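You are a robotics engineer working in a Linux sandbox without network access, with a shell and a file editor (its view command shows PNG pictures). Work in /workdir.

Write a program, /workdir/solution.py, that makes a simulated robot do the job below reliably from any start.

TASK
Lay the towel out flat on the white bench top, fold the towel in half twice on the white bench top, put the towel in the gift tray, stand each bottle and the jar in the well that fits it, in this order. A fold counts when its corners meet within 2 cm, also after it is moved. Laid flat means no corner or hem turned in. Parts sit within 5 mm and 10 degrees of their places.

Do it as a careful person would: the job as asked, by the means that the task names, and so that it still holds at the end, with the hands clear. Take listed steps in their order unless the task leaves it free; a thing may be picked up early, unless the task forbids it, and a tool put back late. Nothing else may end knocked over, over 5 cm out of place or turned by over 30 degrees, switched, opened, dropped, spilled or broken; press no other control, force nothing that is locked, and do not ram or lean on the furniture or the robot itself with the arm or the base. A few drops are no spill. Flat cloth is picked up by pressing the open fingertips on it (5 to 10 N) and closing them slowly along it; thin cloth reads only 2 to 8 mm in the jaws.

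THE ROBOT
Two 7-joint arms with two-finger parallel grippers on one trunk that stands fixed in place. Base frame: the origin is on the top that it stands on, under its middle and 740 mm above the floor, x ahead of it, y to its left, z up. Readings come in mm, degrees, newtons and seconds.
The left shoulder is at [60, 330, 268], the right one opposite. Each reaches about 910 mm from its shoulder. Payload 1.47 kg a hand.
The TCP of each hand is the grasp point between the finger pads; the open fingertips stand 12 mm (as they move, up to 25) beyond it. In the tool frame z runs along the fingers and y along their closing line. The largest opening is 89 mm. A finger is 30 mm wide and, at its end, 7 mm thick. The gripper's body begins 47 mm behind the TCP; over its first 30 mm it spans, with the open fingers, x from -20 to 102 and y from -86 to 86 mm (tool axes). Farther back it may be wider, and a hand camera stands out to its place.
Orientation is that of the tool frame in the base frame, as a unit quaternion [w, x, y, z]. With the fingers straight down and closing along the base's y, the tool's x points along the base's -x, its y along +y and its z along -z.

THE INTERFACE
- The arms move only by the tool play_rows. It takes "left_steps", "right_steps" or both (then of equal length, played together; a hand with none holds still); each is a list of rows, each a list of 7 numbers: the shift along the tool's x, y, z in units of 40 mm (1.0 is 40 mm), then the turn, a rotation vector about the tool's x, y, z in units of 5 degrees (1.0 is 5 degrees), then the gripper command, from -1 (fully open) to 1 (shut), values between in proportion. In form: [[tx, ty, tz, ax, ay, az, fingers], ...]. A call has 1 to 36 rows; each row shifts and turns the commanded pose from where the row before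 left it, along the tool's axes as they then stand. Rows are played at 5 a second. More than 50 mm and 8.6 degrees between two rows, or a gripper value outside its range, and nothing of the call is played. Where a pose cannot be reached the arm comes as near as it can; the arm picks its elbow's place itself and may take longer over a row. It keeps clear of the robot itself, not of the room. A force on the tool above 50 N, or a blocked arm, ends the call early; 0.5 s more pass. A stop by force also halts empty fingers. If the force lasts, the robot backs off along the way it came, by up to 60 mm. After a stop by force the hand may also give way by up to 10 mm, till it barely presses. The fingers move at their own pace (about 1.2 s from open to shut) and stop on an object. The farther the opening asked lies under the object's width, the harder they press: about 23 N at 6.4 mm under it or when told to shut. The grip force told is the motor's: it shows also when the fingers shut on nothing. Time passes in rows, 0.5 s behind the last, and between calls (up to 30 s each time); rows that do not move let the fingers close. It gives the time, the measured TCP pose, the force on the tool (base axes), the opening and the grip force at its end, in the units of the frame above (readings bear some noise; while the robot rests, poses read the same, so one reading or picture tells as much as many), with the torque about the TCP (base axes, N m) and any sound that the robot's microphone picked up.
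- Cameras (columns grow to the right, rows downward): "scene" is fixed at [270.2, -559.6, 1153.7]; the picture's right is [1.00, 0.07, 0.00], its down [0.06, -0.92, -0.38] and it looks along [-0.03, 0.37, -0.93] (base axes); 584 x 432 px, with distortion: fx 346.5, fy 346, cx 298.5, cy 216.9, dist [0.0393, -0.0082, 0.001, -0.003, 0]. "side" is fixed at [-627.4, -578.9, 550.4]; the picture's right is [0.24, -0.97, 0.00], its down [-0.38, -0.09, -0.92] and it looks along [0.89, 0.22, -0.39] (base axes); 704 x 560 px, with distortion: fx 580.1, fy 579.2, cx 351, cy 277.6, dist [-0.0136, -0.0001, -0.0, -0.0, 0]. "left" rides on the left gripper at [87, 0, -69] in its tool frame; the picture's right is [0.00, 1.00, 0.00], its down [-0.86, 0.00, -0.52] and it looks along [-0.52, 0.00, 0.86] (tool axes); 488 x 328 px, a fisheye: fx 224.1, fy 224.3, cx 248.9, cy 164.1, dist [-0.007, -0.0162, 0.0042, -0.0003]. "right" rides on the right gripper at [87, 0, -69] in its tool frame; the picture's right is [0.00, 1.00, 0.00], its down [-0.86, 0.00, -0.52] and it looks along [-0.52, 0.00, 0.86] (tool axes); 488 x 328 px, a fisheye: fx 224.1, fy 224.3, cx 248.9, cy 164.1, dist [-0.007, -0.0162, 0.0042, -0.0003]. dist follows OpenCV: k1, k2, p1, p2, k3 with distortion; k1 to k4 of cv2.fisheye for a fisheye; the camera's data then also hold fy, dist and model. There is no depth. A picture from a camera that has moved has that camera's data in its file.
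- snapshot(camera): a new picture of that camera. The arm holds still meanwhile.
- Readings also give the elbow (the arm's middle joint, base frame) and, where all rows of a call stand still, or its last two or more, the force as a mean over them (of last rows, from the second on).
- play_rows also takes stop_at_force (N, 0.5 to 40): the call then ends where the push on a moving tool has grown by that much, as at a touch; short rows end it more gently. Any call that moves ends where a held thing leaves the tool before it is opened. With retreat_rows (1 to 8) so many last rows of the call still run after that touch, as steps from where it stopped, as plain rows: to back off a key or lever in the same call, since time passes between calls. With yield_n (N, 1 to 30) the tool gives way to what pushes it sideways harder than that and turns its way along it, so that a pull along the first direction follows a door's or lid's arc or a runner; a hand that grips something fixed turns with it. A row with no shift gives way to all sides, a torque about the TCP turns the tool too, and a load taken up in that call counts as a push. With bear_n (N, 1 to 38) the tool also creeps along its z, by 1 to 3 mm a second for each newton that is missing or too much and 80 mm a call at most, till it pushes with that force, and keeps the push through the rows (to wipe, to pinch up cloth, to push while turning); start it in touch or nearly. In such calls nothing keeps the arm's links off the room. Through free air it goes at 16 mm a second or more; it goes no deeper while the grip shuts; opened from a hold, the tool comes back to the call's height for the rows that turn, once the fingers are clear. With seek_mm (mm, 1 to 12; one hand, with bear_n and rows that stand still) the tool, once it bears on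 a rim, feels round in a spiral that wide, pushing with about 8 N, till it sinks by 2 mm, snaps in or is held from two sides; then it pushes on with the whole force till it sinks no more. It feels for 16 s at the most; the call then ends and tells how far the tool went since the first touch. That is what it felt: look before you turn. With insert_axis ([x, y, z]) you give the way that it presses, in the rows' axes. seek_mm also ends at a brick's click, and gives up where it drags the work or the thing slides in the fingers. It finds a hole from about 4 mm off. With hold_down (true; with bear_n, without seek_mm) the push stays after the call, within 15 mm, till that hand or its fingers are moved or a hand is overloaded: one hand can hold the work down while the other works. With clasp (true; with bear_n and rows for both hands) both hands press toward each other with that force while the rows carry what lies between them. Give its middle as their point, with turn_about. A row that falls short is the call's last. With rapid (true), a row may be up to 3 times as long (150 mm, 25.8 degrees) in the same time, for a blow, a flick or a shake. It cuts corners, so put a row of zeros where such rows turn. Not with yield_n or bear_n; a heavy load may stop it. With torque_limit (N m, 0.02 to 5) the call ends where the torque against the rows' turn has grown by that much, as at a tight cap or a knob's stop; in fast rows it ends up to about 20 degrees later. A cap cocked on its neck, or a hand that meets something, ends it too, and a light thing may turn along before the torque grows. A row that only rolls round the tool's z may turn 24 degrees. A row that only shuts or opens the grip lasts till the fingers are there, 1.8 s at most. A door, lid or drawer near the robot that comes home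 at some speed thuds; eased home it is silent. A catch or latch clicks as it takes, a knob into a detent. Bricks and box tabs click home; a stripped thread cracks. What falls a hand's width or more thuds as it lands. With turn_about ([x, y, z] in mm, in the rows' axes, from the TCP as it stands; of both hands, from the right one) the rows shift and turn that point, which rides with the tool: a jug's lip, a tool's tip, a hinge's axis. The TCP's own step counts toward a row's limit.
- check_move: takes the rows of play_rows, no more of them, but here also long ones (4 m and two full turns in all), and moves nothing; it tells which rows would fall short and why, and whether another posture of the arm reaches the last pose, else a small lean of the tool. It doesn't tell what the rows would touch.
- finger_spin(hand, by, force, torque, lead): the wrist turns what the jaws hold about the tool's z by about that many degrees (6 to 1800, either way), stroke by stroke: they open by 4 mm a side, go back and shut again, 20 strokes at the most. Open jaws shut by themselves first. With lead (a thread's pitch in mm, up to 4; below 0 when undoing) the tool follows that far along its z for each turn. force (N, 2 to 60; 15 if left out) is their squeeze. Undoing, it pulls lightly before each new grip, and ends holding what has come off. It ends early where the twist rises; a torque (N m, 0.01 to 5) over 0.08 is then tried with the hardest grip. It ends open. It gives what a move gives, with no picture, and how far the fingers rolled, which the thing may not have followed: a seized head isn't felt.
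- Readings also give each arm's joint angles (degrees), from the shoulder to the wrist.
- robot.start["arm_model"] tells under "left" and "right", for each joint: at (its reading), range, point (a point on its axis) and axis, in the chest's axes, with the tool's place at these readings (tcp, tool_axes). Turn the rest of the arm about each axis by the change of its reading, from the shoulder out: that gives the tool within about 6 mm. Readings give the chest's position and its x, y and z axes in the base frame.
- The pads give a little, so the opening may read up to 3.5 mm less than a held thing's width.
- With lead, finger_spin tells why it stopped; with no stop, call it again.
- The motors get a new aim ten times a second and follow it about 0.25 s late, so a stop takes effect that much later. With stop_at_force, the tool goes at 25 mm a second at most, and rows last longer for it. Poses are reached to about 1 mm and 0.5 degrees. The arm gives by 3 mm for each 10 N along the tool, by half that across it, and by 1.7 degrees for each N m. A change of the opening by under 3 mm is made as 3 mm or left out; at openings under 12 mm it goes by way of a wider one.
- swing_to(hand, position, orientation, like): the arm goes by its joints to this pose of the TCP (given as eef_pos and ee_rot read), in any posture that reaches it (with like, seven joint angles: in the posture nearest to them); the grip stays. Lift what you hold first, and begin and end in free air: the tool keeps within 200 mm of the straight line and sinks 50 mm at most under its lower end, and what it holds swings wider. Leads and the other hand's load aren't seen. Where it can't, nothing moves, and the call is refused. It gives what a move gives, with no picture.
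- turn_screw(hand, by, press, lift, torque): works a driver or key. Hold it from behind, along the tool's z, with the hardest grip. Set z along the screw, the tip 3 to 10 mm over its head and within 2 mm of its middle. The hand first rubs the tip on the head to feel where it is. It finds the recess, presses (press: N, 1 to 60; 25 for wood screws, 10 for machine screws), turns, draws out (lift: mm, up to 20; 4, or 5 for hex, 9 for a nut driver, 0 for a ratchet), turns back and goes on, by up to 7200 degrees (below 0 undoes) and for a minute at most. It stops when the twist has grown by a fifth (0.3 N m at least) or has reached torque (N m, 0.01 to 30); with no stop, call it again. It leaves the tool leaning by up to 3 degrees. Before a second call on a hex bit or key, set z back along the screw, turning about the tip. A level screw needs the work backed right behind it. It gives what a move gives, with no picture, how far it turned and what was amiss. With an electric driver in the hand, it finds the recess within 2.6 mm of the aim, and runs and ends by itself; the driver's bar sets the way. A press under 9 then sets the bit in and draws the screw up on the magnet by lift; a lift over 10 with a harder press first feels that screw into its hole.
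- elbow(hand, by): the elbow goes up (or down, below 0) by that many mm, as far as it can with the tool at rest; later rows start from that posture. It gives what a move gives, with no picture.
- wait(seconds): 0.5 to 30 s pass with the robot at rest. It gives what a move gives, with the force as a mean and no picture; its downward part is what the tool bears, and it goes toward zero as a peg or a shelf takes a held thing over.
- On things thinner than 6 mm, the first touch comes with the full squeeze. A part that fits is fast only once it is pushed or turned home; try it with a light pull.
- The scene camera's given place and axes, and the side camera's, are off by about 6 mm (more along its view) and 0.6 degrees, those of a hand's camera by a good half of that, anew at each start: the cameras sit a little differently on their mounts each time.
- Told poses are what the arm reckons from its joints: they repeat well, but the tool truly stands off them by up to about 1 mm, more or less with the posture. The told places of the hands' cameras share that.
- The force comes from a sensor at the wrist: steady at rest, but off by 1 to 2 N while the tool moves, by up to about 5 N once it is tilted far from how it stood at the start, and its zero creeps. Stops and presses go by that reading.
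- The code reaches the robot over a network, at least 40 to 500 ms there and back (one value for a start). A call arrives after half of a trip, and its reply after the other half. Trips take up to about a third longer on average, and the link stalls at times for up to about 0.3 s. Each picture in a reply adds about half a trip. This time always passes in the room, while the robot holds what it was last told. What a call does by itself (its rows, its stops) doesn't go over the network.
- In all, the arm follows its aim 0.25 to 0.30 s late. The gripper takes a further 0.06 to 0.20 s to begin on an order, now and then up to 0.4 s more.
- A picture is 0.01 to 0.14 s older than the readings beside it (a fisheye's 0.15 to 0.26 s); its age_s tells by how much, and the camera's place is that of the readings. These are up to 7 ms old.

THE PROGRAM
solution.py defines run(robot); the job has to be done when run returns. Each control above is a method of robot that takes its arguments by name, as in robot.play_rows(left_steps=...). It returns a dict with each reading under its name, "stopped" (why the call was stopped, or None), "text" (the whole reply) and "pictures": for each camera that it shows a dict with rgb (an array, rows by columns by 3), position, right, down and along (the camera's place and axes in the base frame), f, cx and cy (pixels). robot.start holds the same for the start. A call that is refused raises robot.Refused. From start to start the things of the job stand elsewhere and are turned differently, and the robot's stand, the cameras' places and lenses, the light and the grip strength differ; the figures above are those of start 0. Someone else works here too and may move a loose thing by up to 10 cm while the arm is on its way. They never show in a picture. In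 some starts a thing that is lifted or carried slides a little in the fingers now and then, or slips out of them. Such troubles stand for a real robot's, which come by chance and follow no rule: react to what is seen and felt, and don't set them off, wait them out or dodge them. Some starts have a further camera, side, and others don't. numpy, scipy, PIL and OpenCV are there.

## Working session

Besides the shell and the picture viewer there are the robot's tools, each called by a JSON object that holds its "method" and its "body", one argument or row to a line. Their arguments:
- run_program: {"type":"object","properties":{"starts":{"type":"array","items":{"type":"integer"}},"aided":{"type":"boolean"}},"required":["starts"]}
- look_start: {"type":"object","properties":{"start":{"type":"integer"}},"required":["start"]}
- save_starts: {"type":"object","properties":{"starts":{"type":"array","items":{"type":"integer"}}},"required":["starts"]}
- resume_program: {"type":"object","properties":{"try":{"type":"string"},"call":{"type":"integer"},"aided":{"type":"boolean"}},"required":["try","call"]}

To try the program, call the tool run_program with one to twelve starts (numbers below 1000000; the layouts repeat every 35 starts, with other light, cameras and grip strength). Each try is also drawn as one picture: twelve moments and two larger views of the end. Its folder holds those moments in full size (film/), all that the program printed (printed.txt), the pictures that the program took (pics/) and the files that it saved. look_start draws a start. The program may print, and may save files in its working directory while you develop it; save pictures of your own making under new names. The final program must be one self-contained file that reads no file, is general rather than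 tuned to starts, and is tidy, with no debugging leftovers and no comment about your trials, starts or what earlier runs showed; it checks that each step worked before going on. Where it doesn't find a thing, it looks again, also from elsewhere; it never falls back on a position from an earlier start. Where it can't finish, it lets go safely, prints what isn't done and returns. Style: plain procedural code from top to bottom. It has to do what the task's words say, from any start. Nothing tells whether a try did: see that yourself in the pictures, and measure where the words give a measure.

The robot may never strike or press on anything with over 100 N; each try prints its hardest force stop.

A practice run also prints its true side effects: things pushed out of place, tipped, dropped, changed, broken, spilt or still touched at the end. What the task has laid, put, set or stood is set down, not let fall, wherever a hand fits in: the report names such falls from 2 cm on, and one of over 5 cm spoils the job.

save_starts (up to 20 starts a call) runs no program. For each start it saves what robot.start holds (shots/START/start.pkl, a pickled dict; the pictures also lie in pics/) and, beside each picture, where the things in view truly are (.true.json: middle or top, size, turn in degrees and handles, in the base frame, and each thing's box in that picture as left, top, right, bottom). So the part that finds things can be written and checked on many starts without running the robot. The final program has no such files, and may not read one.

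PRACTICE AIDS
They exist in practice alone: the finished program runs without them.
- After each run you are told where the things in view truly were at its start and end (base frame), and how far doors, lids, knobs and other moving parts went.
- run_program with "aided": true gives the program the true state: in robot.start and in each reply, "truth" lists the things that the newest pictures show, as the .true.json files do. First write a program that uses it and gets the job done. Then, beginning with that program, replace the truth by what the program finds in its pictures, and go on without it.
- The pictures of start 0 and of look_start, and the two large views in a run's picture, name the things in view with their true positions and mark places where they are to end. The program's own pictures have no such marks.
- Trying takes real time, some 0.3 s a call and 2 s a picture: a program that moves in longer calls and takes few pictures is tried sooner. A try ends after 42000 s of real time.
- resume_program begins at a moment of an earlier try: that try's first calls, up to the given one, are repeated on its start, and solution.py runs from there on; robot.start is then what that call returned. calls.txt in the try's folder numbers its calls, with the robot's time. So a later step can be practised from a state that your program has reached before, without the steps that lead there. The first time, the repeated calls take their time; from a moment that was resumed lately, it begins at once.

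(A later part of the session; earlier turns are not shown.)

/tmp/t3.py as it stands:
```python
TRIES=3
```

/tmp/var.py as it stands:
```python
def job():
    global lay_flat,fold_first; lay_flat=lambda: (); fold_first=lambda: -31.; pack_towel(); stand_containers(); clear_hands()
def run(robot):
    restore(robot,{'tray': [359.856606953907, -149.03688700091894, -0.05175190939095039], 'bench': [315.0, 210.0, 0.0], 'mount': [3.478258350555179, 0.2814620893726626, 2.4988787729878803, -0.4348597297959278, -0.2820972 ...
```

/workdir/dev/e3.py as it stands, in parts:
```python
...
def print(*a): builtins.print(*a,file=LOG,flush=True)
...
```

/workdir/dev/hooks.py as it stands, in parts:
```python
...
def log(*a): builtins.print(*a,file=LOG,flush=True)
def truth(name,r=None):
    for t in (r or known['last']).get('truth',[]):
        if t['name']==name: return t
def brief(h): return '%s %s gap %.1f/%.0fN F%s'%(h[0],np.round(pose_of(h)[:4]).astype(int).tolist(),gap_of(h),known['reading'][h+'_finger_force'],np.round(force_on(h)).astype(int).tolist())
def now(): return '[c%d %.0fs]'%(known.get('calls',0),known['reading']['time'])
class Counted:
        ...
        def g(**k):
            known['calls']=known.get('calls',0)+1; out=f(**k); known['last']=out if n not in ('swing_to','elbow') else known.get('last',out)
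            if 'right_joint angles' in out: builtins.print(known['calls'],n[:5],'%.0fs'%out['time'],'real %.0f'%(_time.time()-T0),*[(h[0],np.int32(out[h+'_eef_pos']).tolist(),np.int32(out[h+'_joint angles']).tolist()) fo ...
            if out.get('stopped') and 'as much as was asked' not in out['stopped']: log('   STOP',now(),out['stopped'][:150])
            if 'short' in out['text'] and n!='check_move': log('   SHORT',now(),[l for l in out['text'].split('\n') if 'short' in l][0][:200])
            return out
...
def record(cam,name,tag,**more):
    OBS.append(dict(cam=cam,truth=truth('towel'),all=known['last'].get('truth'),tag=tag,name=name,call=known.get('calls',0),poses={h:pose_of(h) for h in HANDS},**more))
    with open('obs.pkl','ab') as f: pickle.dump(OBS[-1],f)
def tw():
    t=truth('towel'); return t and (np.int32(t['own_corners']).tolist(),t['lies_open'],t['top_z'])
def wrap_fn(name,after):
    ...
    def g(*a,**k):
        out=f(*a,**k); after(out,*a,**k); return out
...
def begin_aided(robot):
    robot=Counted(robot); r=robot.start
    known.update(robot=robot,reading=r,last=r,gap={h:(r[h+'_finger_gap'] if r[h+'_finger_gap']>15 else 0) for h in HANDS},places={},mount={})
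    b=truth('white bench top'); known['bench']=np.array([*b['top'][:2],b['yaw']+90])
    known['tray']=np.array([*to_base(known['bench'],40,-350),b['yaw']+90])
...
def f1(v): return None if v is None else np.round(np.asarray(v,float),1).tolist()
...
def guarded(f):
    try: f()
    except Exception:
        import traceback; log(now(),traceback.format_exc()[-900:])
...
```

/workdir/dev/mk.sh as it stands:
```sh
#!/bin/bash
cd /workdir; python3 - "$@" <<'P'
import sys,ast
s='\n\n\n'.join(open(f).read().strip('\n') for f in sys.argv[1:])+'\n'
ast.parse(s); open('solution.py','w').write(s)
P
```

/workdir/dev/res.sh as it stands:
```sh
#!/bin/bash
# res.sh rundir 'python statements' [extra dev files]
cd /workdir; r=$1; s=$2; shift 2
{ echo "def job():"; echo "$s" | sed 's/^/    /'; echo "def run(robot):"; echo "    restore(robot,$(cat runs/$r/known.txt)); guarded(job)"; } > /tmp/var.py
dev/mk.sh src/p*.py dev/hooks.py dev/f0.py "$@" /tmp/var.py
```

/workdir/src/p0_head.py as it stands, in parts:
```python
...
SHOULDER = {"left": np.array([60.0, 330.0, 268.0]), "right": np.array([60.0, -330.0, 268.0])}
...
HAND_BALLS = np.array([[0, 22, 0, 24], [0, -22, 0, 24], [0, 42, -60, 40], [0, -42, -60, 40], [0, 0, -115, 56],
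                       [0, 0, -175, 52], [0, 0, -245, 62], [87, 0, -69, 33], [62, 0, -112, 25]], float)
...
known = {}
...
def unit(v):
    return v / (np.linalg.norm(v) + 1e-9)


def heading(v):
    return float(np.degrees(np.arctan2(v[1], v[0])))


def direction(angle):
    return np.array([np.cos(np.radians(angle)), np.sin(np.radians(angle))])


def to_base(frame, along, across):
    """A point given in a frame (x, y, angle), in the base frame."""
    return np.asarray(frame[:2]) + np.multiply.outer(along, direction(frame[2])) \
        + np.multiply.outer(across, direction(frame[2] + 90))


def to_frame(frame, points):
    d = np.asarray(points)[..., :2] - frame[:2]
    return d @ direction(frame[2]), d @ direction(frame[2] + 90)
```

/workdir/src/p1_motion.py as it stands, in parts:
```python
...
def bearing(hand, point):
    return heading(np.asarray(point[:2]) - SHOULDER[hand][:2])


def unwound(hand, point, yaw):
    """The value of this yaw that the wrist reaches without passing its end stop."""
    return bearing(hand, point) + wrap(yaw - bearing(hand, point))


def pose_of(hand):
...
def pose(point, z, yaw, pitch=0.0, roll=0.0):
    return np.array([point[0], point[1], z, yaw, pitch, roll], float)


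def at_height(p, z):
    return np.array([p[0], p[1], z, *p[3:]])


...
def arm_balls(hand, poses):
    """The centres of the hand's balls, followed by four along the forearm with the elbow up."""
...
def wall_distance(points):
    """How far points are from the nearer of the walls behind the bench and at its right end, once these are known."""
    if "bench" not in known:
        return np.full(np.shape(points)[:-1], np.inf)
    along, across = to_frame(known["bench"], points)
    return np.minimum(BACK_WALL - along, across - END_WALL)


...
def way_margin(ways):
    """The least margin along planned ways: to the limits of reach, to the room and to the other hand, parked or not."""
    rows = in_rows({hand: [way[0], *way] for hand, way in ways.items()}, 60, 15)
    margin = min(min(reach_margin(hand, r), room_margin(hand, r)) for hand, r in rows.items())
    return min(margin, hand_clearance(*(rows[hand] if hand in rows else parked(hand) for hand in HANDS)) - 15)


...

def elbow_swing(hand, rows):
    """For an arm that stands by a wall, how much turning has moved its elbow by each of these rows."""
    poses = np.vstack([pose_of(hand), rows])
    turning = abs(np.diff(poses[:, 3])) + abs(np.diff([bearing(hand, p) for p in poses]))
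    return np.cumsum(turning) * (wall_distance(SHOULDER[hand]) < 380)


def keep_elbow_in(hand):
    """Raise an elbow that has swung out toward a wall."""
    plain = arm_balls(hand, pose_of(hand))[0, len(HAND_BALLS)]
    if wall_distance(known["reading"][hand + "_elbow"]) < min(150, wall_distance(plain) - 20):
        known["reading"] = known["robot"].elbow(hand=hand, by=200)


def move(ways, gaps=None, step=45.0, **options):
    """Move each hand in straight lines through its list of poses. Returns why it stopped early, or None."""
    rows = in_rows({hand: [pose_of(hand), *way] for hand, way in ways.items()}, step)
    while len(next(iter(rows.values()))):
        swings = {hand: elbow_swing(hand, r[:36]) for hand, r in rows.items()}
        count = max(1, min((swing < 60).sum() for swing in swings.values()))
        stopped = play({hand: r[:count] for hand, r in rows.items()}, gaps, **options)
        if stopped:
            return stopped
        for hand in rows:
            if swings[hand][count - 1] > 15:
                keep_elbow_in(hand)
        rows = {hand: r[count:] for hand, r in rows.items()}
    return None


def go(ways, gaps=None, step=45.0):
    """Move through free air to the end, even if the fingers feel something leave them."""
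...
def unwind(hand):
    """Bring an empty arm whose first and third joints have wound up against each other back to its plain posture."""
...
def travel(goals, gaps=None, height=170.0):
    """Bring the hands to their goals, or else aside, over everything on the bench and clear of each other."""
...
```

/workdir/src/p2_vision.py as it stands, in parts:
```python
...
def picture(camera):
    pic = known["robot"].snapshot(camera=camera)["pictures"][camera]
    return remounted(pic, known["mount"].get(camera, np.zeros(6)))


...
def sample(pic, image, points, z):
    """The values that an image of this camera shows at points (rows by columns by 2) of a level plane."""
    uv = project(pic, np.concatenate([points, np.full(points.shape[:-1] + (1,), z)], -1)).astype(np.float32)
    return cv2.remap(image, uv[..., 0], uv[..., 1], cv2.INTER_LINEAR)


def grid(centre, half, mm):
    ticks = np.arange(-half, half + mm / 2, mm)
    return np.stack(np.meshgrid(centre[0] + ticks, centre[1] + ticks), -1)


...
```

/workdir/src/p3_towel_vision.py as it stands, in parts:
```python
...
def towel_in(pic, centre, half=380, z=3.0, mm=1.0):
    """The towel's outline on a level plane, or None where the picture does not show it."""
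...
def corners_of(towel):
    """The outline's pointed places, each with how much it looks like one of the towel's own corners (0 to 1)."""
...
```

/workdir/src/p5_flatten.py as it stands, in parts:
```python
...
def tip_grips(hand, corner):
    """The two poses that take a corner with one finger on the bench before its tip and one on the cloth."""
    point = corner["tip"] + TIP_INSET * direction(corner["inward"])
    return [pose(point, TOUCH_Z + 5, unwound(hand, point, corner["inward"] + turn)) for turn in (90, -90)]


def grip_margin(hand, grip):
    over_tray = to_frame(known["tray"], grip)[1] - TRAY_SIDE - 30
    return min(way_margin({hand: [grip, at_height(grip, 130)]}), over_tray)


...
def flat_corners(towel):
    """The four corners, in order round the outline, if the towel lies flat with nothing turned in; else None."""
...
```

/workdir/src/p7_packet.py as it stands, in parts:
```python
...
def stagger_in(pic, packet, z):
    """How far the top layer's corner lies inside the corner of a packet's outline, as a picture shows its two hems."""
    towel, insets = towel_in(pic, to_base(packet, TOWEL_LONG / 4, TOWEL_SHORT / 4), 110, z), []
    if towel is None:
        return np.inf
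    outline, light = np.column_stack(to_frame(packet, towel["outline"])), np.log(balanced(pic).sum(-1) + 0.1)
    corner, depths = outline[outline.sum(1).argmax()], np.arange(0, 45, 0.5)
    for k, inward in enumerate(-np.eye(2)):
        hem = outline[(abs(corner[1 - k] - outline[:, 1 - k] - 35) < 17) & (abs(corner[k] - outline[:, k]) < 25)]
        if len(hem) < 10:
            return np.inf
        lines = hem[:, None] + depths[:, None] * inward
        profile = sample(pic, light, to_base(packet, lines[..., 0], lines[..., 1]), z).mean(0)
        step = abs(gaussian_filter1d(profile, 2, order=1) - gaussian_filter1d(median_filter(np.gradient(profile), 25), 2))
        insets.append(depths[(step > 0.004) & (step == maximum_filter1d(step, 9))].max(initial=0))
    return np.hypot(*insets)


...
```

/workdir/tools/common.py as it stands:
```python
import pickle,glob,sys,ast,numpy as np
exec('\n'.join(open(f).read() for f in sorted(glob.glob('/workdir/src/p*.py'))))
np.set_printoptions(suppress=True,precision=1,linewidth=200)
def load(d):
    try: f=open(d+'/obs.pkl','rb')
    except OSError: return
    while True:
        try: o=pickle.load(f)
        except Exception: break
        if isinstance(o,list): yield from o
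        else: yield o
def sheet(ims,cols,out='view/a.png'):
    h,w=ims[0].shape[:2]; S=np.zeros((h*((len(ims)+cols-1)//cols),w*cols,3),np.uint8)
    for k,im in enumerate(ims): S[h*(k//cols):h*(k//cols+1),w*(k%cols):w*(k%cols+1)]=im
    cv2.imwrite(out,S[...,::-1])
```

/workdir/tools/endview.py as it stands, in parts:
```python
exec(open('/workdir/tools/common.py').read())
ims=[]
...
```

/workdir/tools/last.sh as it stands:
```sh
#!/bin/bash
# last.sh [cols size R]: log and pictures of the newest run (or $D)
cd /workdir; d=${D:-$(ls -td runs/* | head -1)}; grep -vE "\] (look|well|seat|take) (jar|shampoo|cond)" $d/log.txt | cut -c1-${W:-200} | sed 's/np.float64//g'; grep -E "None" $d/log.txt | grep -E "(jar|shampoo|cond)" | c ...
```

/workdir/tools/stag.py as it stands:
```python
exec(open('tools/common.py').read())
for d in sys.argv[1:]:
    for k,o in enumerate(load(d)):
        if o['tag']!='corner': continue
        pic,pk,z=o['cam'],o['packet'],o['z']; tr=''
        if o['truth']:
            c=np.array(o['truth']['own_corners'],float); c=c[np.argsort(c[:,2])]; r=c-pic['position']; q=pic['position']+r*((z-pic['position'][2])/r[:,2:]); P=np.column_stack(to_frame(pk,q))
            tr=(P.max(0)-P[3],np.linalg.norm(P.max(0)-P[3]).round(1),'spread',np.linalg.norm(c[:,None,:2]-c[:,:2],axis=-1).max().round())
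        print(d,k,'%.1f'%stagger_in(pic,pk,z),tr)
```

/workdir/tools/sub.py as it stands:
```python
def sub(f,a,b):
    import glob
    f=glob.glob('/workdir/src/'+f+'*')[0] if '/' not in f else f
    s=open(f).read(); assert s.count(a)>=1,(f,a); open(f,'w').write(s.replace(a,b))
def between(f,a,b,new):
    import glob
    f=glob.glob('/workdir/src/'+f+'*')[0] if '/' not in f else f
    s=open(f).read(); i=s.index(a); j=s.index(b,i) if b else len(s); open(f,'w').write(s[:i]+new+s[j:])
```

View /workdir/view/a.png

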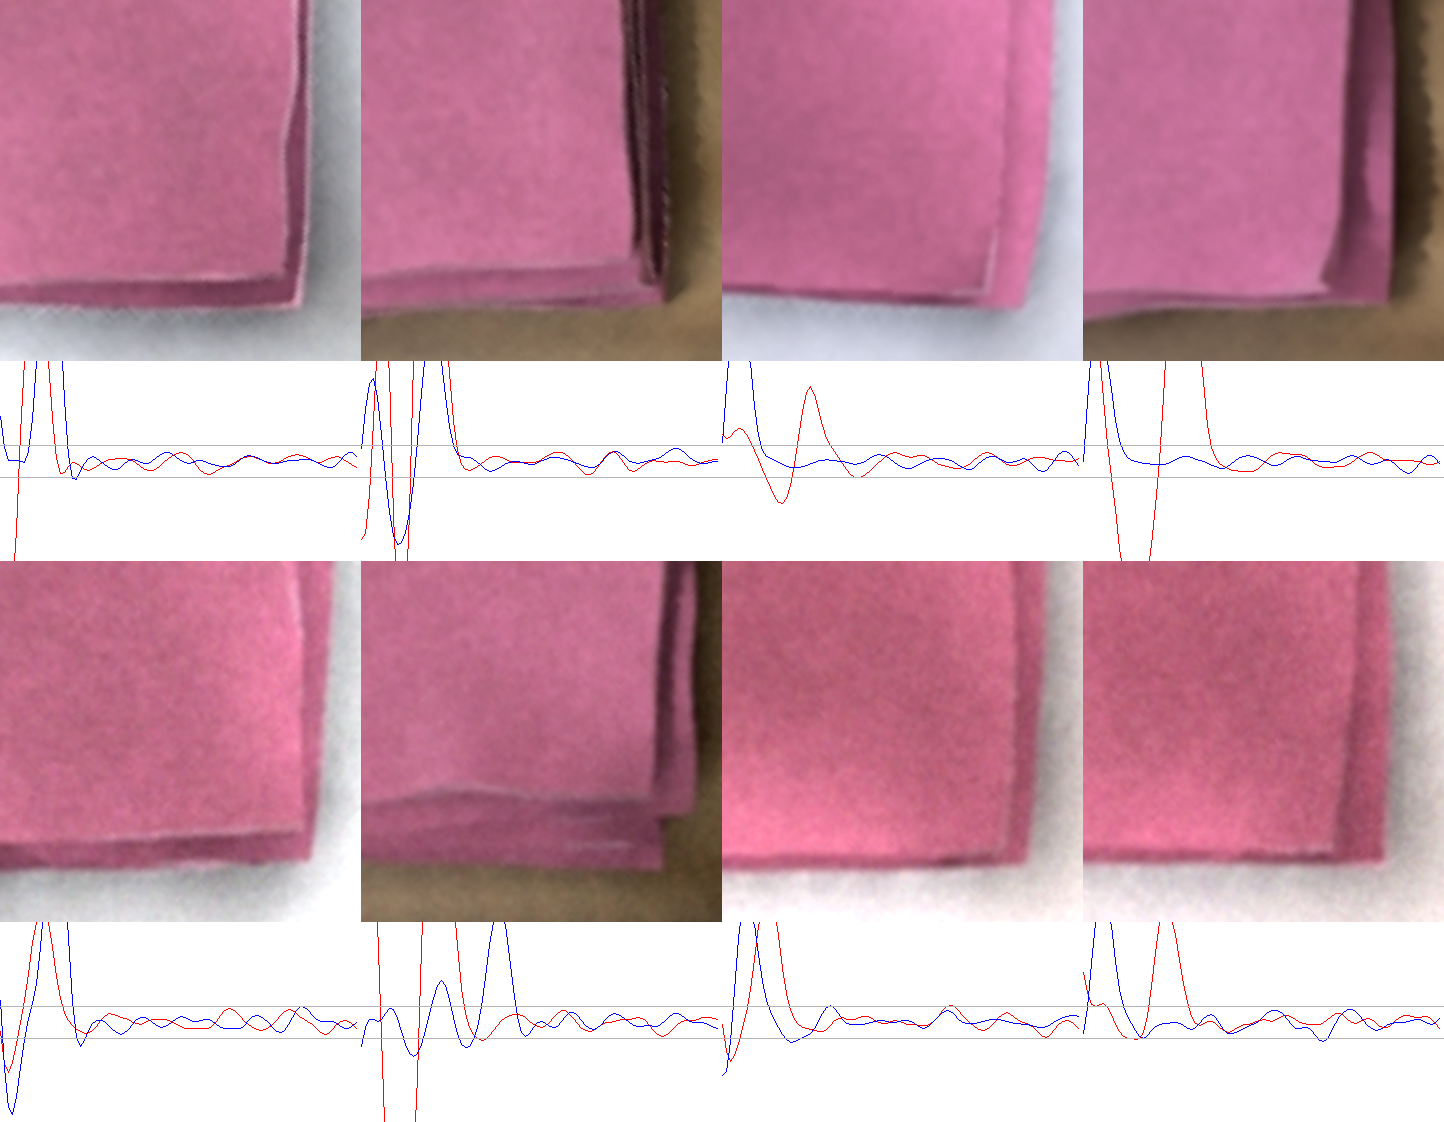

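```bash
cd /workdir; python3 - <<'E'
exec(open('tools/sub.py').read())
between('p7','        step = abs(gaussian_filter1d(profile','    return np.hypot(*insets)','''        step = gaussian_filter1d(np.gradient(profile) - median_filter(np.gradient(profile), 25), 2)
        insets.append(depths[(step > 0.01) & (step == maximum_filter1d(step, 9))].max(initial=0))
''')
between('p1','def elbow_swing','def move(','''def elbow_swing(hand, rows):
    """For an arm that stands by a wall or ends near its column, how much turning has moved its elbow by each row."""
    poses = np.vstack([pose_of(hand), rows])
    turning = abs(np.diff(poses[:, 3])) + abs(np.diff([bearing(hand, p) for p in poses]))
    cramped = wall_distance(SHOULDER[hand]) < 380 or np.linalg.norm(rows[-1, :2] - SHOULDER[hand][:2]) < 270
    return np.cumsum(turning) * cramped


def keep_elbow_in(hand):
    """Raise an elbow that has swung far aside or toward a wall."""
    reading, plain = known["reading"], arm_balls(hand, pose_of(hand))[0, len(HAND_BALLS)]
    near_wall = wall_distance(reading[hand + "_elbow"]) < min(150, wall_distance(plain) - 20)
    if near_wall or abs(reading[hand + "_joint angles"][2]) > 28 and pose_of(hand)[2] > 120:
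        known["reading"] = known["robot"].elbow(hand=hand, by=200)


''')
sub('p1','swings = {hand: elbow_swing(hand, r[:36]) for','swings = {hand: elbow_swing(hand, r)[:36] for')
E
python3 tools/stag.py runs/077_start0 runs/088_start48 runs/092_start104 runs/093_start61; cat dev/f0.py | head -30; sed -n '120,126p' runs/093_start61/calls.txt | cut -c1-100
cat > /tmp/t.py <<'E'
def job():
    a={'tip':np.array([144.,-141]),'inward':45}; b={'tip':np.array([550.,-146]),'inward':135}
    for gl,gr in itertools.product(tip_grips('left',b)[:1],tip_grips('right',a)):
        travel({}); unwind('left'); unwind('right')
        grips={'left':gl,'right':gr}; log(f1(gl),f1(gr),grip_margin('right',gr))
        travel({hand: at_height(p, 130) for hand, p in grips.items()}, {hand: 46 for hand in grips}, 130)
        log(move({hand: [at_height(p, 100)] for hand, p in grips.items()}),known['reading']['right_joint angles'])
def run(robot):
    begin_aided(robot); guarded(job)
E
dev/mk.sh src/p*.py dev/hooks.py /tmp/t.py
```

```text
runs/077_start0 2 7.5 (array([2.9, 7.7]), np.float64(8.3), 'spread', np.float64(9.0))
runs/077_start0 5 12.4 (array([ 8.1, 10.6]), np.float64(13.3), 'spread', np.float64(8.0))
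runs/088_start48 2 11.2 (array([8. , 3.7]), np.float64(8.8), 'spread', np.float64(21.0))
runs/088_start48 6 12.7 (array([14.4,  4.1]), np.float64(15.0), 'spread', np.float64(13.0))
runs/092_start104 8 8.6 (array([1. , 9.5]), np.float64(9.6), 'spread', np.float64(15.0))
runs/092_start104 11 19.5 (array([10., 18.]), np.float64(20.6), 'spread', np.float64(19.0))
runs/093_start61 10 6.3 (array([4.6, 3.3]), np.float64(5.7), 'spread', np.float64(9.0))
runs/093_start61 20 10.8 (array([13. ,  3.6]), np.float64(13.5), 'spread', np.float64(16.0))
def mism():
    c=np.array(truth('towel')['own_corners']); return [round(np.linalg.norm((c[i]-c[j])[:2])) for i,j in ((0,1),(2,3),(0,3),(1,2),(0,2),(1,3))]
def offs(F):
    c=np.array(truth('towel')['own_corners']); al,ac=to_frame(F,c); return np.round(np.column_stack([al,ac,c[:,2]])).astype(int).tolist()
def _old_fold2h(t,axis,depth,gap,after,opening):
    F,w=middle_line(t['outline'],axis); t0=_time.process_time(); hold,way,T=plan_fold(F,depth,w,after); log(F,w,hold,T,'cpu %.1f'%(_time.process_time()-t0))
    pinch(on_crease(hold['frame'],0,34,hold),gap); log(tw())
    go({h:way[h][:1]+way[h][1:2]*5 for h in HANDS},step=25); shot('left','h'); log(offs(T))
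    pass
    go({h:way[h][2:5] for h in HANDS},step=48); shot('left','h'); log(offs(T),*[brief(h) for h in HANDS])
    open_over_lower_finger(HANDS,opening); shot('left','h')
    go({h:way[h][5:] for h in HANDS},step=25); log(now(),offs(T),mism())
    return T
def jaw_pose(hand,point,z,inward,tilt,side,gap=0.,finger=0):
    p=pose(point,z,unwound(hand,point,inward+90*side),0,-tilt*side)
    length=25.3-55+np.sqrt(55**2-(gap/2-8.5)**2); t=np.radians(tilt); d=direction(inward)
    p[:3]-=length*np.array([*(d*np.sin(t)),-np.cos(t)])+finger*gap/2*np.array([*(d*np.cos(t)),np.sin(t)])
    return p
def raw(ways,gaps=None,**o):
    global hand_clearance
    keep=hand_clearance; hand_clearance=lambda a,b: 99
    try: return (play if o.pop("rows",0) else move)(ways,gaps,**o)
    finally: hand_clearance=keep
def edge_at(outline,point,way):
    """the outline's farthest point along way, near the line through point"""
    d=outline-point; near=abs(d@direction(way+90))<12
    return point+direction(way)*(d[near]@direction(way)).max()
def chk(hand,poses,gap=40):
    rows=in_rows({hand:[pose_of(hand),*poses]},400,40)[hand]
    r=known['robot'].check_move(**{hand+'_steps':as_steps(hand,rows,np.full(len(rows),gap))})
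120 310.9 s play_rows
121 312.7 s play_rows
122 312.8 s snapshot
123 315.5 s play_rows
124 315.6 s snapshot
125 315.7 s snapshot
126 318.3 s play_rows
```

{"method": "run_program", "body": {
  "starts": [61],
  "aided": true
}}

```text
start 61: the program ran to its end; ended at 34 s after 14 calls; force stops 0; side effects: none; picture: runs/094_start61/film.png
truly, at the start (base frame, mm): towel middle [188.0, 87.0, 20.0], its own corners [[190.0, 25.0, 3.0], [286.0, 105.0, 3.0], [106.0, 186.0, 3.0], [159.0, -34.0, 14.0]], 31% lying open; white bench top top [220.0, -150.0, 0.0], turned -90.0 degrees; tray top [228.0, -500.0, 5.0], turned -90.0 degrees; round conditioner bottle middle [358.0, -655.0, 44.0], turned -118.0 degrees; small shampoo bottle middle [235.0, -716.0, 51.0], turned -132.0 degrees; small mask jar middle [66.0, -685.0, 23.0], turned -108.0 degrees
truly, at the end (base frame, mm): towel middle [188.0, 87.0, 20.0], its own corners [[190.0, 25.0, 3.0], [286.0, 105.0, 3.0], [106.0, 186.0, 3.0], [159.0, -34.0, 14.0]], 31% lying open; white bench top top [220.0, -150.0, 0.0], turned -90.0 degrees; tray top [228.0, -500.0, 5.0], turned -90.0 degrees; round conditioner bottle middle [358.0, -655.0, 44.0], turned -118.0 degrees; small shampoo bottle middle [235.0, -716.0, 51.0], turned -132.0 degrees; small mask jar middle [66.0, -685.0, 23.0], turned -108.0 degrees; gift tray middle [260.0, -500.0, 13.0], turned -90.0 degrees
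```

```bash
cd /workdir; d=$(ls -td runs/* | head -1); cat $d/log.txt; cut -c1-200 $d/joints.txt
```

```text
[538.7, -134.7, 33.0, -135.0, 0.0, 0.0] [155.3, -129.7, 33.0, 135.0, 0.0, 0.0] 12.950234893910476
None [62.3, -43.1, 2.9, 174.9, 2.7, 48.2, -72.7]
[538.7, -134.7, 33.0, -135.0, 0.0, 0.0] [155.3, -129.7, 33.0, -45.0, 0.0, 0.0] 36.883596115255955
None [63.2, -42.8, 2.0, 174.7, 1.8, 48.0, 108.4]
1 play_ 6s real 4 ('l', [264, 535, 379], [-25, -36, -12, 123, -7, 92, -36]) ('r', [265, -534, 381], [-38, -35, -4, 123, -2, 92, -41]) wall [704, 682]
2 play_ 8s real 6 ('l', [325, 386, 322], [-12, -41, 0, 136, 0, 84, -42]) ('r', [302, -421, 325], [-25, -44, 3, 137, 2, 86, -53]) wall [729, 683]
3 play_ 11s real 7 ('l', [386, 238, 269], [2, -27, 11, 135, 5, 71, -49]) ('r', [342, -307, 269], [-12, -40, 12, 143, 8, 75, -64]) wall [671, 653]
4 play_ 12s real 8 ('l', [448, 87, 213], [11, -1, 20, 120, 0, 60, -58]) ('r', [285, -229, 213], [4, -49, 16, 157, 13, 70, -78]) wall [541, 610]
5 play_ 14s real 9 ('l', [508, -59, 159], [20, 29, 25, 91, -13, 62, -70]) ('r', [198, -163, 158], [25, -56, 24, 167, 21, 67, -88]) wall [414, 535]
6 play_ 16s real 11 ('l', [538, -135, 128], [28, 48, 25, 66, -19, 69, -81]) ('r', [155, -129, 130], [36, -53, 30, 170, 28, 61, -93]) wall [372, 506]
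7 elbow 17s real 12 ('l', [539, -135, 128], [28, 47, 25, 66, -19, 69, -81]) ('r', [155, -129, 130], [62, -48, 2, 171, 2, 56, -72]) wall [372, 449]
8 play_ 19s real 13 ('l', [538, -135, 101], [28, 49, 24, 68, -20, 65, -81]) ('r', [155, -130, 100], [62, -43, 2, 174, 2, 48, -72]) wall [368, 468]
9 play_ 24s real 17 ('l', [263, 533, 381], [-26, -36, -12, 123, -7, 92, -36]) ('r', [263, -534, 380], [-2, -41, -25, 122, -16, 95, -24]) wall [705, 594]
10 play_ 27s real 18 ('l', [354, 312, 295], [-4, -36, 5, 137, 3, 78, -45]) ('r', [322, -365, 296], [-2, -43, -3, 141, -3, 81, 10]) wall [710, 612]
11 play_ 29s real 20 ('l', [461, 49, 199], [13, 5, 22, 115, -2, 59, -60]) ('r', [264, -213, 199], [7, -52, 19, 160, 15, 70, 47]) wall [508, 600]
12 play_ 31s real 21 ('l', [539, -133, 130], [29, 47, 24, 66, -19, 69, -81]) ('r', [156, -129, 130], [24, -60, 42, 169, 39, 68, 77]) wall [373, 543]
13 elbow 33s real 22 ('l', [539, -132, 130], [28, 47, 24, 67, -19, 69, -81]) ('r', [155, -129, 130], [63, -47, 1, 171, 1, 56, 108]) wall [373, 447]
14 play_ 34s real 23 ('l', [539, -135, 102], [29, 49, 24, 68, -20, 65, -80]) ('r', [154, -129, 100], [63, -42, 2, 174, 1, 48, 108]) wall [368, 468]
```

```bash
cd /workdir; dev/mk.sh src/p*.py dev/hooks.py /tmp/t3.py
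```

```text
(no output)
```

{"method": "run_program", "body": {
  "starts": [56],
  "aided": true
}}

```text
start 56: the program ran to its end; ended at 533 s after 243 calls; force stops 0; side effects: none; picture: runs/095_start56/film.png
truly, at the start (base frame, mm): towel middle [179.0, 54.0, 20.0], its own corners [[190.0, -4.0, 3.0], [268.0, 86.0, 4.0], [72.0, 144.0, 3.0], [147.0, -74.0, 6.0]], 31% lying open; white bench top top [220.0, -150.0, 0.0], turned -90.0 degrees; tray top [228.0, -500.0, 5.0], turned -90.0 degrees; round conditioner bottle middle [352.0, -741.0, 44.0], turned 94.0 degrees; small shampoo bottle middle [8.0, -563.0, 51.0], turned 13.0 degrees; small mask jar middle [274.0, -709.0, 23.0], turned -32.0 degrees; gift tray middle [260.0, -500.0, 13.0], turned -90.0 degrees
truly, at the end (base frame, mm): towel middle [228.0, -501.0, 17.0], its own corners [[335.0, -437.0, 26.0], [316.0, -440.0, 28.0], [334.0, -438.0, 8.0], [329.0, -438.0, 14.0]], 26% lying open; white bench top top [220.0, -150.0, 0.0], turned -90.0 degrees; tray top [228.0, -502.0, 5.0], turned -90.0 degrees; round conditioner bottle middle [400.0, -437.0, 49.0], turned 64.0 degrees; small shampoo bottle middle [401.0, -496.0, 56.0], turned 90.0 degrees; small mask jar middle [399.0, -566.0, 28.0], turned -108.0 degrees; gift tray middle [260.0, -502.0, 13.0], turned -90.0 degrees
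```

```bash
cd /workdir; tools/last.sh
```

```text
[c5 8s] tray [260.8, -501.8, -0.0] ([260.0, -500.0, 13.0], -90.0, 0)
[c20 35s] mount [1.65, 0.97, -1.07, -0.3, -0.15, -0.06] [[399.8, -433.5], [399.8, -563.4], [399.9, -493.5]]
[c22 37s] tray [260.1, -499.4, 0.0] ([260.0, -500.0, 13.0], -90.0, 0)
[c26 46s] #0 look area 0.31 True ([[190, -4, 3], [268, 86, 4], [72, 144, 3], [147, -74, 6]], 0.31, 62.0)
[c31 61s]  pinch True l [229, -20, 61, 26] gap 3.1/28N F[0, 0, 0]
[c34 74s]  let_go l [422, -271, 34, 0] gap 3.1/27N F[0, 0, 1]
[c38 82s] #1 look area 0.47 True ([[377, -184, 3], [479, -58, 3], [452, 144, 8], [421, -58, 3]], 0.48, 37.0)
[c43 105s]  pinch True l [451, 132, 49, -187] gap 2.7/27N F[0, 0, 0] r [428, -259, 52, 169] gap 6.1/6N F[0, 0, 0]
[c47 112s]  span 405 l [318, 207, 489, -184] gap 2.7/28N F[0, -1, 0] r [320, -207, 489, 172] gap 6.1/7N F[0, 1, 0]
[c49 122s]  let_go l [255, 161, 35, -184] gap 2.7/28N F[0, -1, 2] r [255, -241, 35, 172] gap 6.1/6N F[0, 1, 0]
[c53 132s] #2 look area 0.64 True ([[295, -261, 3], [511, -165, 4], [250, 165, 7], [397, -21, 3]], 0.64, 22.0)
[c60 154s]  pinch True l [247, 153, 52, -3] gap 4.0/4N F[0, 0, 0] r [495, -167, 50, 87] gap 4.0/28N F[0, 0, 0]
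[c66 164s]  span 416 l [320, 212, 490, -41] gap 4.0/5N F[-1, -2, 0] r [320, -214, 490, 45] gap 4.0/28N F[0, 2, 0]
[c68 173s]  let_go l [526, 207, 32, -41] gap 4.0/4N F[-1, 0, 1] r [526, -206, 34, 45] gap 4.0/28N F[0, 0, 0]
[c72 186s] #3 look area 0.98 True ([[279, -236, 3], [550, -218, 3], [536, 204, 14], [268, 200, 3]], 0.99, 14.0)
[c72 186s] plan1 ([410.2, -11.2, 2.1], [90.0, -90.0], 0, [113.0, 97.5]) [[19, 263, 3], [290, 281, 3], [276, 703, 14], [8, 699, 3]]
[c74 193s] plan1 ([410.2, -11.2, 2.1], [90.0, -90.0], 0, [113.0, 97.5]) [[19, 263, 3], [290, 281, 3], [276, 703, 14], [8, 699, 3]]
[c79 216s]  pinch True l [403, 183, 49, 92] gap 6.3/4N F[0, 0, 0] r [417, -205, 50, -88] gap 4.4/28N F[0, 0, 0]
[c88 235s] strip True len 457 w 137..140 [[-28, 75, 31], [-12, 77, 31], [-25, 503, 3], [-30, 500, 9]]
[c94 248s]  slide [-0.0, 10.0, 0.0] [[-27, 90, 44], [-13, 92, 40], [-24, 503, 3], [-30, 500, 9]] 413
[c98 253s] end 43.3 [260.1, -499.4, 0.0] [[-27, 90, 44], [-13, 92, 40], [-24, 503, 3], [-30, 500, 9]]
[c101 273s] take_end True r [304, -396, 54, 0] gap 6.3/8N F[0, 0, 0] [[-29, 101, 51], [-17, 100, 43], [-24, 503, 3], [-30, 500, 9]]
[c101 273s] landing [506.5, 40.0]
[c103 276s] aim [29.8, 487.9, 40.0] [[-29, 274, 224], [-18, 274, 215], [-26, 497, 3], [-32, 493, 9]]
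[c108 288s] FOLD2 [[-43, 511, 17], [-35, 492, 21], [-27, 502, 3], [-32, 499, 7]] 21
[c110 290s] packet True [31.3, 405.0] [147.0, 227.1] fill 0.93 92.1 true [30.2, 401.4] 21
[c112 293s] #9 stagger 16.9 ([[0, 0, 3], [-3, 5, 7], [10, 16, 17], [-10, 8, 21]], 21)
[c116 306s] gather True r [325, -159, 38, -43] gap 15.1/24N F[0, 0, 8] [[-27, 509, 20], [-24, 489, 21], [-15, 501, 3], [-21, 499, 9]] 20
[c121 322s] CARRY True [[-8, 149, 32], [-20, 132, 41], [-6, 140, 3], [-9, 142, 20]] 21
[c129 334s] TRAY MOVED?
[c132 340s] tray [259.7, -501.1, -0.0] ([260.0, -502.0, 13.0], -90.0, 0)
[c132 340s] packet True [-34.1, 35.9] [145.4, 211.4] fill 0.87 47.6 true [-35.7, 34.1] 21
[c139 355s]  slide [3.1, -35.5, -50.6] [[75, 64, 26], [56, 61, 28], [74, 63, 8], [69, 63, 14]] 19
[c141 356s] packet True [-31.6, 1.0] [145.5, 219.1] fill 0.88 0.3 true [-31.7, 0.1] 19
[c145 368s] #12 stagger 17.1 ([[0, 0, 8], [-5, 0, 14], [1, 1, 26], [-18, -2, 28]], 19)
[c145 368s] PACK True 19
[c147 371s] tray [259.5, -501.3, 0.0] ([260.0, -502.0, 13.0], -90.0, 0)
   STOP [c190 440s] stopped in row 11 (right hand): the held thing left the tool; the commanded pose is now the measured one
[c243 532s] clear_hands
min wall 402 430
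```

View /workdir/view/a.png

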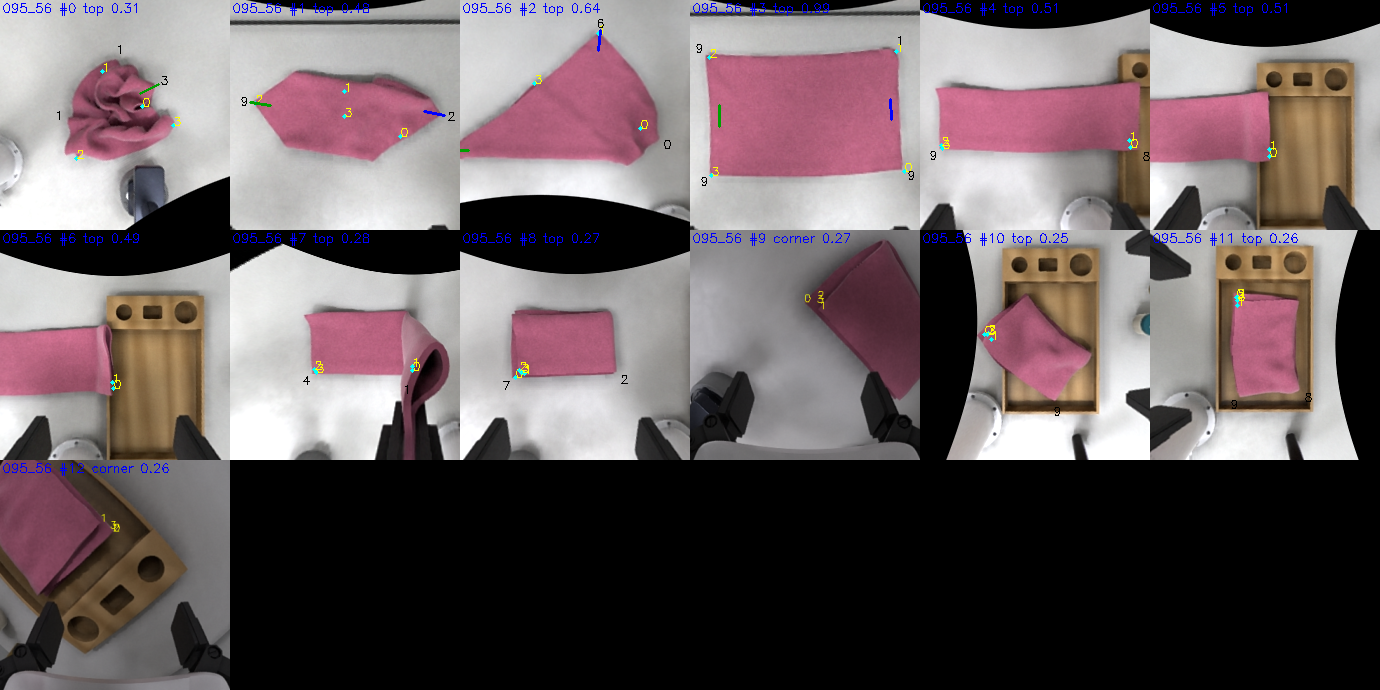

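```bash
cd /workdir; cat > tools/flatc.py <<'E'
exec(open('/workdir/tools/common.py').read())
ims=[]
for d in sorted(glob.glob('runs/*')):
  if int(d[5:8])<int(sys.argv[1]): continue
  for k,o in enumerate(load(d)):
    if not isinstance(o,dict) or o.get('tag')!='top' or not o.get('truth') or o['truth']['lies_open']<0.96 or 'centre' not in o: continue
    pic=o['cam']; t=towel_in(pic,o['centre'][:2])
    if t is None or not t['whole']: continue
    c=np.array(o['truth']['own_corners'],float); cs=corners_of(t); row=[]
    for j,p in enumerate(c):
        if not cs: continue
        q=min(cs,key=lambda q: np.linalg.norm(q['tip']-p[:2])); blunt=np.linalg.norm(t['outline']-q['tip'],axis=1).min()
        e=sorted(np.linalg.norm((c-p)[:,:2],axis=1))[1:3]
        row.append('a%.0f b%.1f s%.2f z%.0f e%.0f/%.0f'%(q['angle'],blunt,q['shadow'],p[2],*e))
        fr=np.array([*q['tip'],q['inward']-45]); g=grid([20,20],40,0.5); im=sample(pic,pic['rgb'],to_base(fr,g[...,0],g[...,1]),3.0).copy()
        a,b=to_frame(fr,p); cv2.circle(im,(int((a+20)*2),int((b+20)*2)),2,(0,255,255),-1); cv2.putText(im,'%s#%d z%.0f %s'%(d[5:8],k,p[2],'F' if flat_corners(t) else ''),(2,12),0,0.45,(0,0,255)); ims.append(im)
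    print(d[5:],k,bool(flat_corners(t)),' | '.join(row))
sheet(ims[-48:],8)
E
python3 tools/flatc.py 58
```

```text
058_start4 3 True a90 b4.2 s0.10 z3 e274/434 | a97 b4.3 s0.11 z3 e274/422 | a91 b0.9 s0.11 z9 e268/422 | a88 b2.3 s0.14 z13 e268/434
076_start0 3 True a91 b2.9 s0.05 z3 e277/429 | a92 b2.4 s0.06 z3 e277/431 | a93 b1.3 s0.12 z6 e261/431 | a91 b2.6 s0.15 z8 e261/429
076_start0 12 True a95 b3.6 s0.06 z3 e264/426 | a90 b2.9 s0.13 z14 e264/432 | a90 b2.5 s0.08 z6 e269/432 | a92 b5.6 s0.10 z3 e269/426
086_start61 7 True a87 b3.7 s0.11 z11 e271/421 | a91 b4.5 s0.07 z3 e271/437 | a94 b2.2 s0.08 z3 e271/437 | a95 b2.0 s0.08 z14 e271/421
087_start48 3 False a91 b2.7 s0.07 z3 e268/436 | a91 b3.9 s0.08 z3 e268/422 | a86 b3.2 s0.10 z13 e265/422 | a91 b1.8 s0.13 z7 e265/436
087_start48 4 True a99 b2.0 s0.09 z3 e270/427 | a93 b2.7 s0.09 z3 e270/434 | a93 b1.9 s0.07 z10 e274/434 | a82 b2.3 s0.11 z10 e274/427
092_start104 3 True a89 b2.0 s0.20 z7 e273/438 | a94 b1.9 s0.10 z14 e273/424 | a93 b3.9 s0.05 z3 e267/424 | a88 b3.7 s0.06 z4 e267/438
093_start61 4 False a95 b3.1 s0.31 z3 e270/390 | a91 b3.0 s0.09 z3 e270/433 | a93 b2.7 s0.09 z8 e272/433 | a88 b3.4 s0.16 z13 e272/390
093_start61 5 True a89 b4.4 s0.10 z4 e272/436 | a98 b4.1 s0.15 z3 e272/426 | a92 b3.4 s0.10 z9 e269/426 | a92 b2.5 s0.08 z6 e269/436
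093_start61 15 True a85 b3.8 s0.14 z15 e270/422 | a93 b1.7 s0.09 z3 e270/436 | a96 b2.3 s0.08 z4 e269/436 | a100 b4.0 s0.16 z3 e269/422
095_start56 3 True a90 b3.1 s0.04 z3 e272/436 | a104 b3.2 s0.19 z3 e272/422 | a85 b3.4 s0.11 z14 e268/422 | a94 b2.0 s0.07 z3 e268/436
```

View /workdir/view/a.png

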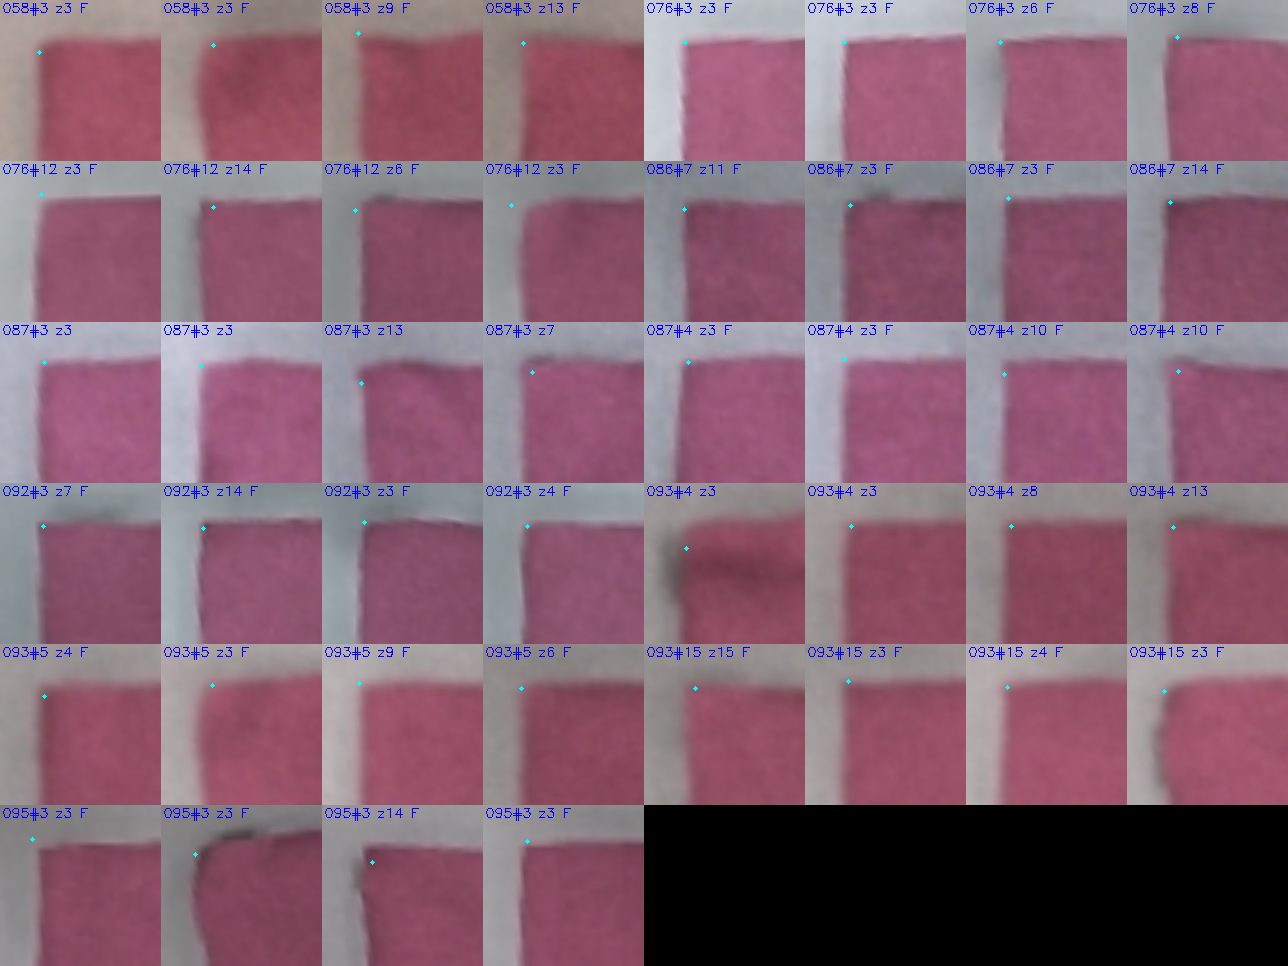

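```bash
cd /workdir; cat > dev/e41.py <<'E'
def crn(tag):
    picture('scene'); t=truth('towel')
    if not t: picture('right'); t=truth('towel')
    c=np.array(t['own_corners'],float); log(now(),tag,np.int32(c).tolist(),np.linalg.norm((c-np.roll(c,-1,0))[:,:2],axis=1).round().tolist(),t['top_z'],t['lies_open']); return c
def pat(c,which,inset,gap,turn,force=4):
    g={}
    for h,j in which.items():
        inward=heading(unit((c[(j+1)%4]-c[j])[:2])+unit((c[j-1]-c[j])[:2])); p=c[j][:2]+inset*direction(inward)
        g[h]=max((pose(p,22,unwound(h,p,inward+turn+t)) for t in (0,180)),key=lambda q: min(way_margin({h:[q]}),10)-abs(q[3]-pose_of(h)[3])/50)
    travel({h:at_height(p,70) for h,p in g.items()},{h:gap for h in g},70)
    move({h:[at_height(p,28)]*3 for h,p in g.items()},step=8); log(*[brief(h) for h in g])
    go({h:[at_height(p,70)] for h,p in g.items()},step=20)
    for h in g: record(picture(h),'hand','top',centre=g[h][:2])
    return crn('pat %s %s %s'%(inset,gap,turn))
E
dev/res.sh 095_start56 "c=crn('start'); W={'left':2,'right':1}
c=pat(c,W,16,8,90)
c=pat(c,W,20,31,0)
c=pat(c,W,38,0,90)
c=pat(c,W,4,0,90)
c=pat(c,W,20,0,90)" dev/e41.py
```

```text
(no output)
```

{"method": "resume_program", "body": {
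  "try": "095_start56",
  "call": 69,
  "aided": true
}}

```text
start 56: the program ran to its end; ended at 222 s after 31 calls; force stops 0; side effects: none; picture: runs/096_start56/film.png
truly, at the start (base frame, mm): towel middle [179.0, 54.0, 20.0], its own corners [[190.0, -4.0, 3.0], [268.0, 86.0, 4.0], [72.0, 144.0, 3.0], [147.0, -74.0, 6.0]], 31% lying open; white bench top top [220.0, -150.0, 0.0], turned -90.0 degrees; tray top [228.0, -500.0, 5.0], turned -90.0 degrees; round conditioner bottle middle [352.0, -741.0, 44.0], turned 94.0 degrees; small shampoo bottle middle [8.0, -563.0, 51.0], turned 13.0 degrees; small mask jar middle [274.0, -709.0, 23.0], turned -32.0 degrees; gift tray middle [260.0, -500.0, 13.0], turned -90.0 degrees
truly, at the end (base frame, mm): towel middle [405.0, -14.0, 3.0], its own corners [[279.0, -236.0, 3.0], [552.0, -221.0, 3.0], [537.0, 205.0, 12.0], [268.0, 200.0, 3.0]], 99% lying open; white bench top top [220.0, -150.0, 0.0], turned -90.0 degrees; tray top [228.0, -500.0, 5.0], turned -90.0 degrees; round conditioner bottle middle [352.0, -741.0, 44.0], turned 94.0 degrees; small shampoo bottle middle [8.0, -563.0, 51.0], turned 13.0 degrees; small mask jar middle [274.0, -709.0, 23.0], turned -32.0 degrees; gift tray middle [260.0, -500.0, 13.0], turned -90.0 degrees
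```

```bash
cd /workdir; tools/last.sh 5 270 60
```

```text
[c1 180s] start [[279, -236, 3], [543, -217, 12], [536, 204, 14], [268, 200, 3]] [265.0, 421.0, 268.0, 436.0] 18.0 0.99
l [525, 192, 29, -44] gap 8.0/0N F[-1, 0, 3] r [532, -206, 29, 47] gap 8.4/0N F[0, 0, 2]
[c7 186s] pat 16 8 90 [[279, -236, 3], [550, -221, 3], [536, 205, 13], [268, 200, 3]] [271.0, 426.0, 268.0, 436.0] 13.0 0.99
l [522, 191, 29, -133] gap 30.9/1N F[0, 0, 1] r [535, -207, 29, 138] gap 31.5/0N F[-1, 0, 3]
[c13 194s] pat 20 31 0 [[279, -236, 3], [551, -221, 3], [537, 205, 12], [268, 200, 3]] [272.0, 426.0, 269.0, 436.0] 12.0 0.99
l [512, 178, 29, -44] gap 0.0/22N F[-1, 1, 3] r [524, -195, 29, 47] gap 0.0/23N F[0, 0, 2]
[c19 202s] pat 38 0 90 [[279, -236, 3], [551, -220, 3], [537, 205, 12], [268, 200, 3]] [272.0, 425.0, 269.0, 436.0] 12.0 0.99
l [534, 202, 29, -44] gap 0.0/22N F[0, 0, 0] r [548, -218, 28, -132] gap 0.0/23N F[0, 0, 1]
[c25 213s] pat 4 0 90 [[279, -236, 3], [551, -221, 3], [537, 205, 12], [268, 200, 3]] [272.0, 426.0, 269.0, 436.0] 12.0 0.99
l [524, 191, 29, -43] gap 0.0/23N F[-1, 0, 2] r [536, -208, 29, -132] gap 0.0/23N F[0, 0, 1]
[c31 221s] pat 20 0 90 [[279, -236, 3], [552, -221, 3], [537, 205, 12], [268, 200, 3]] [273.0, 426.0, 269.0, 436.0] 12.0 0.99
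min wall 430 416
```

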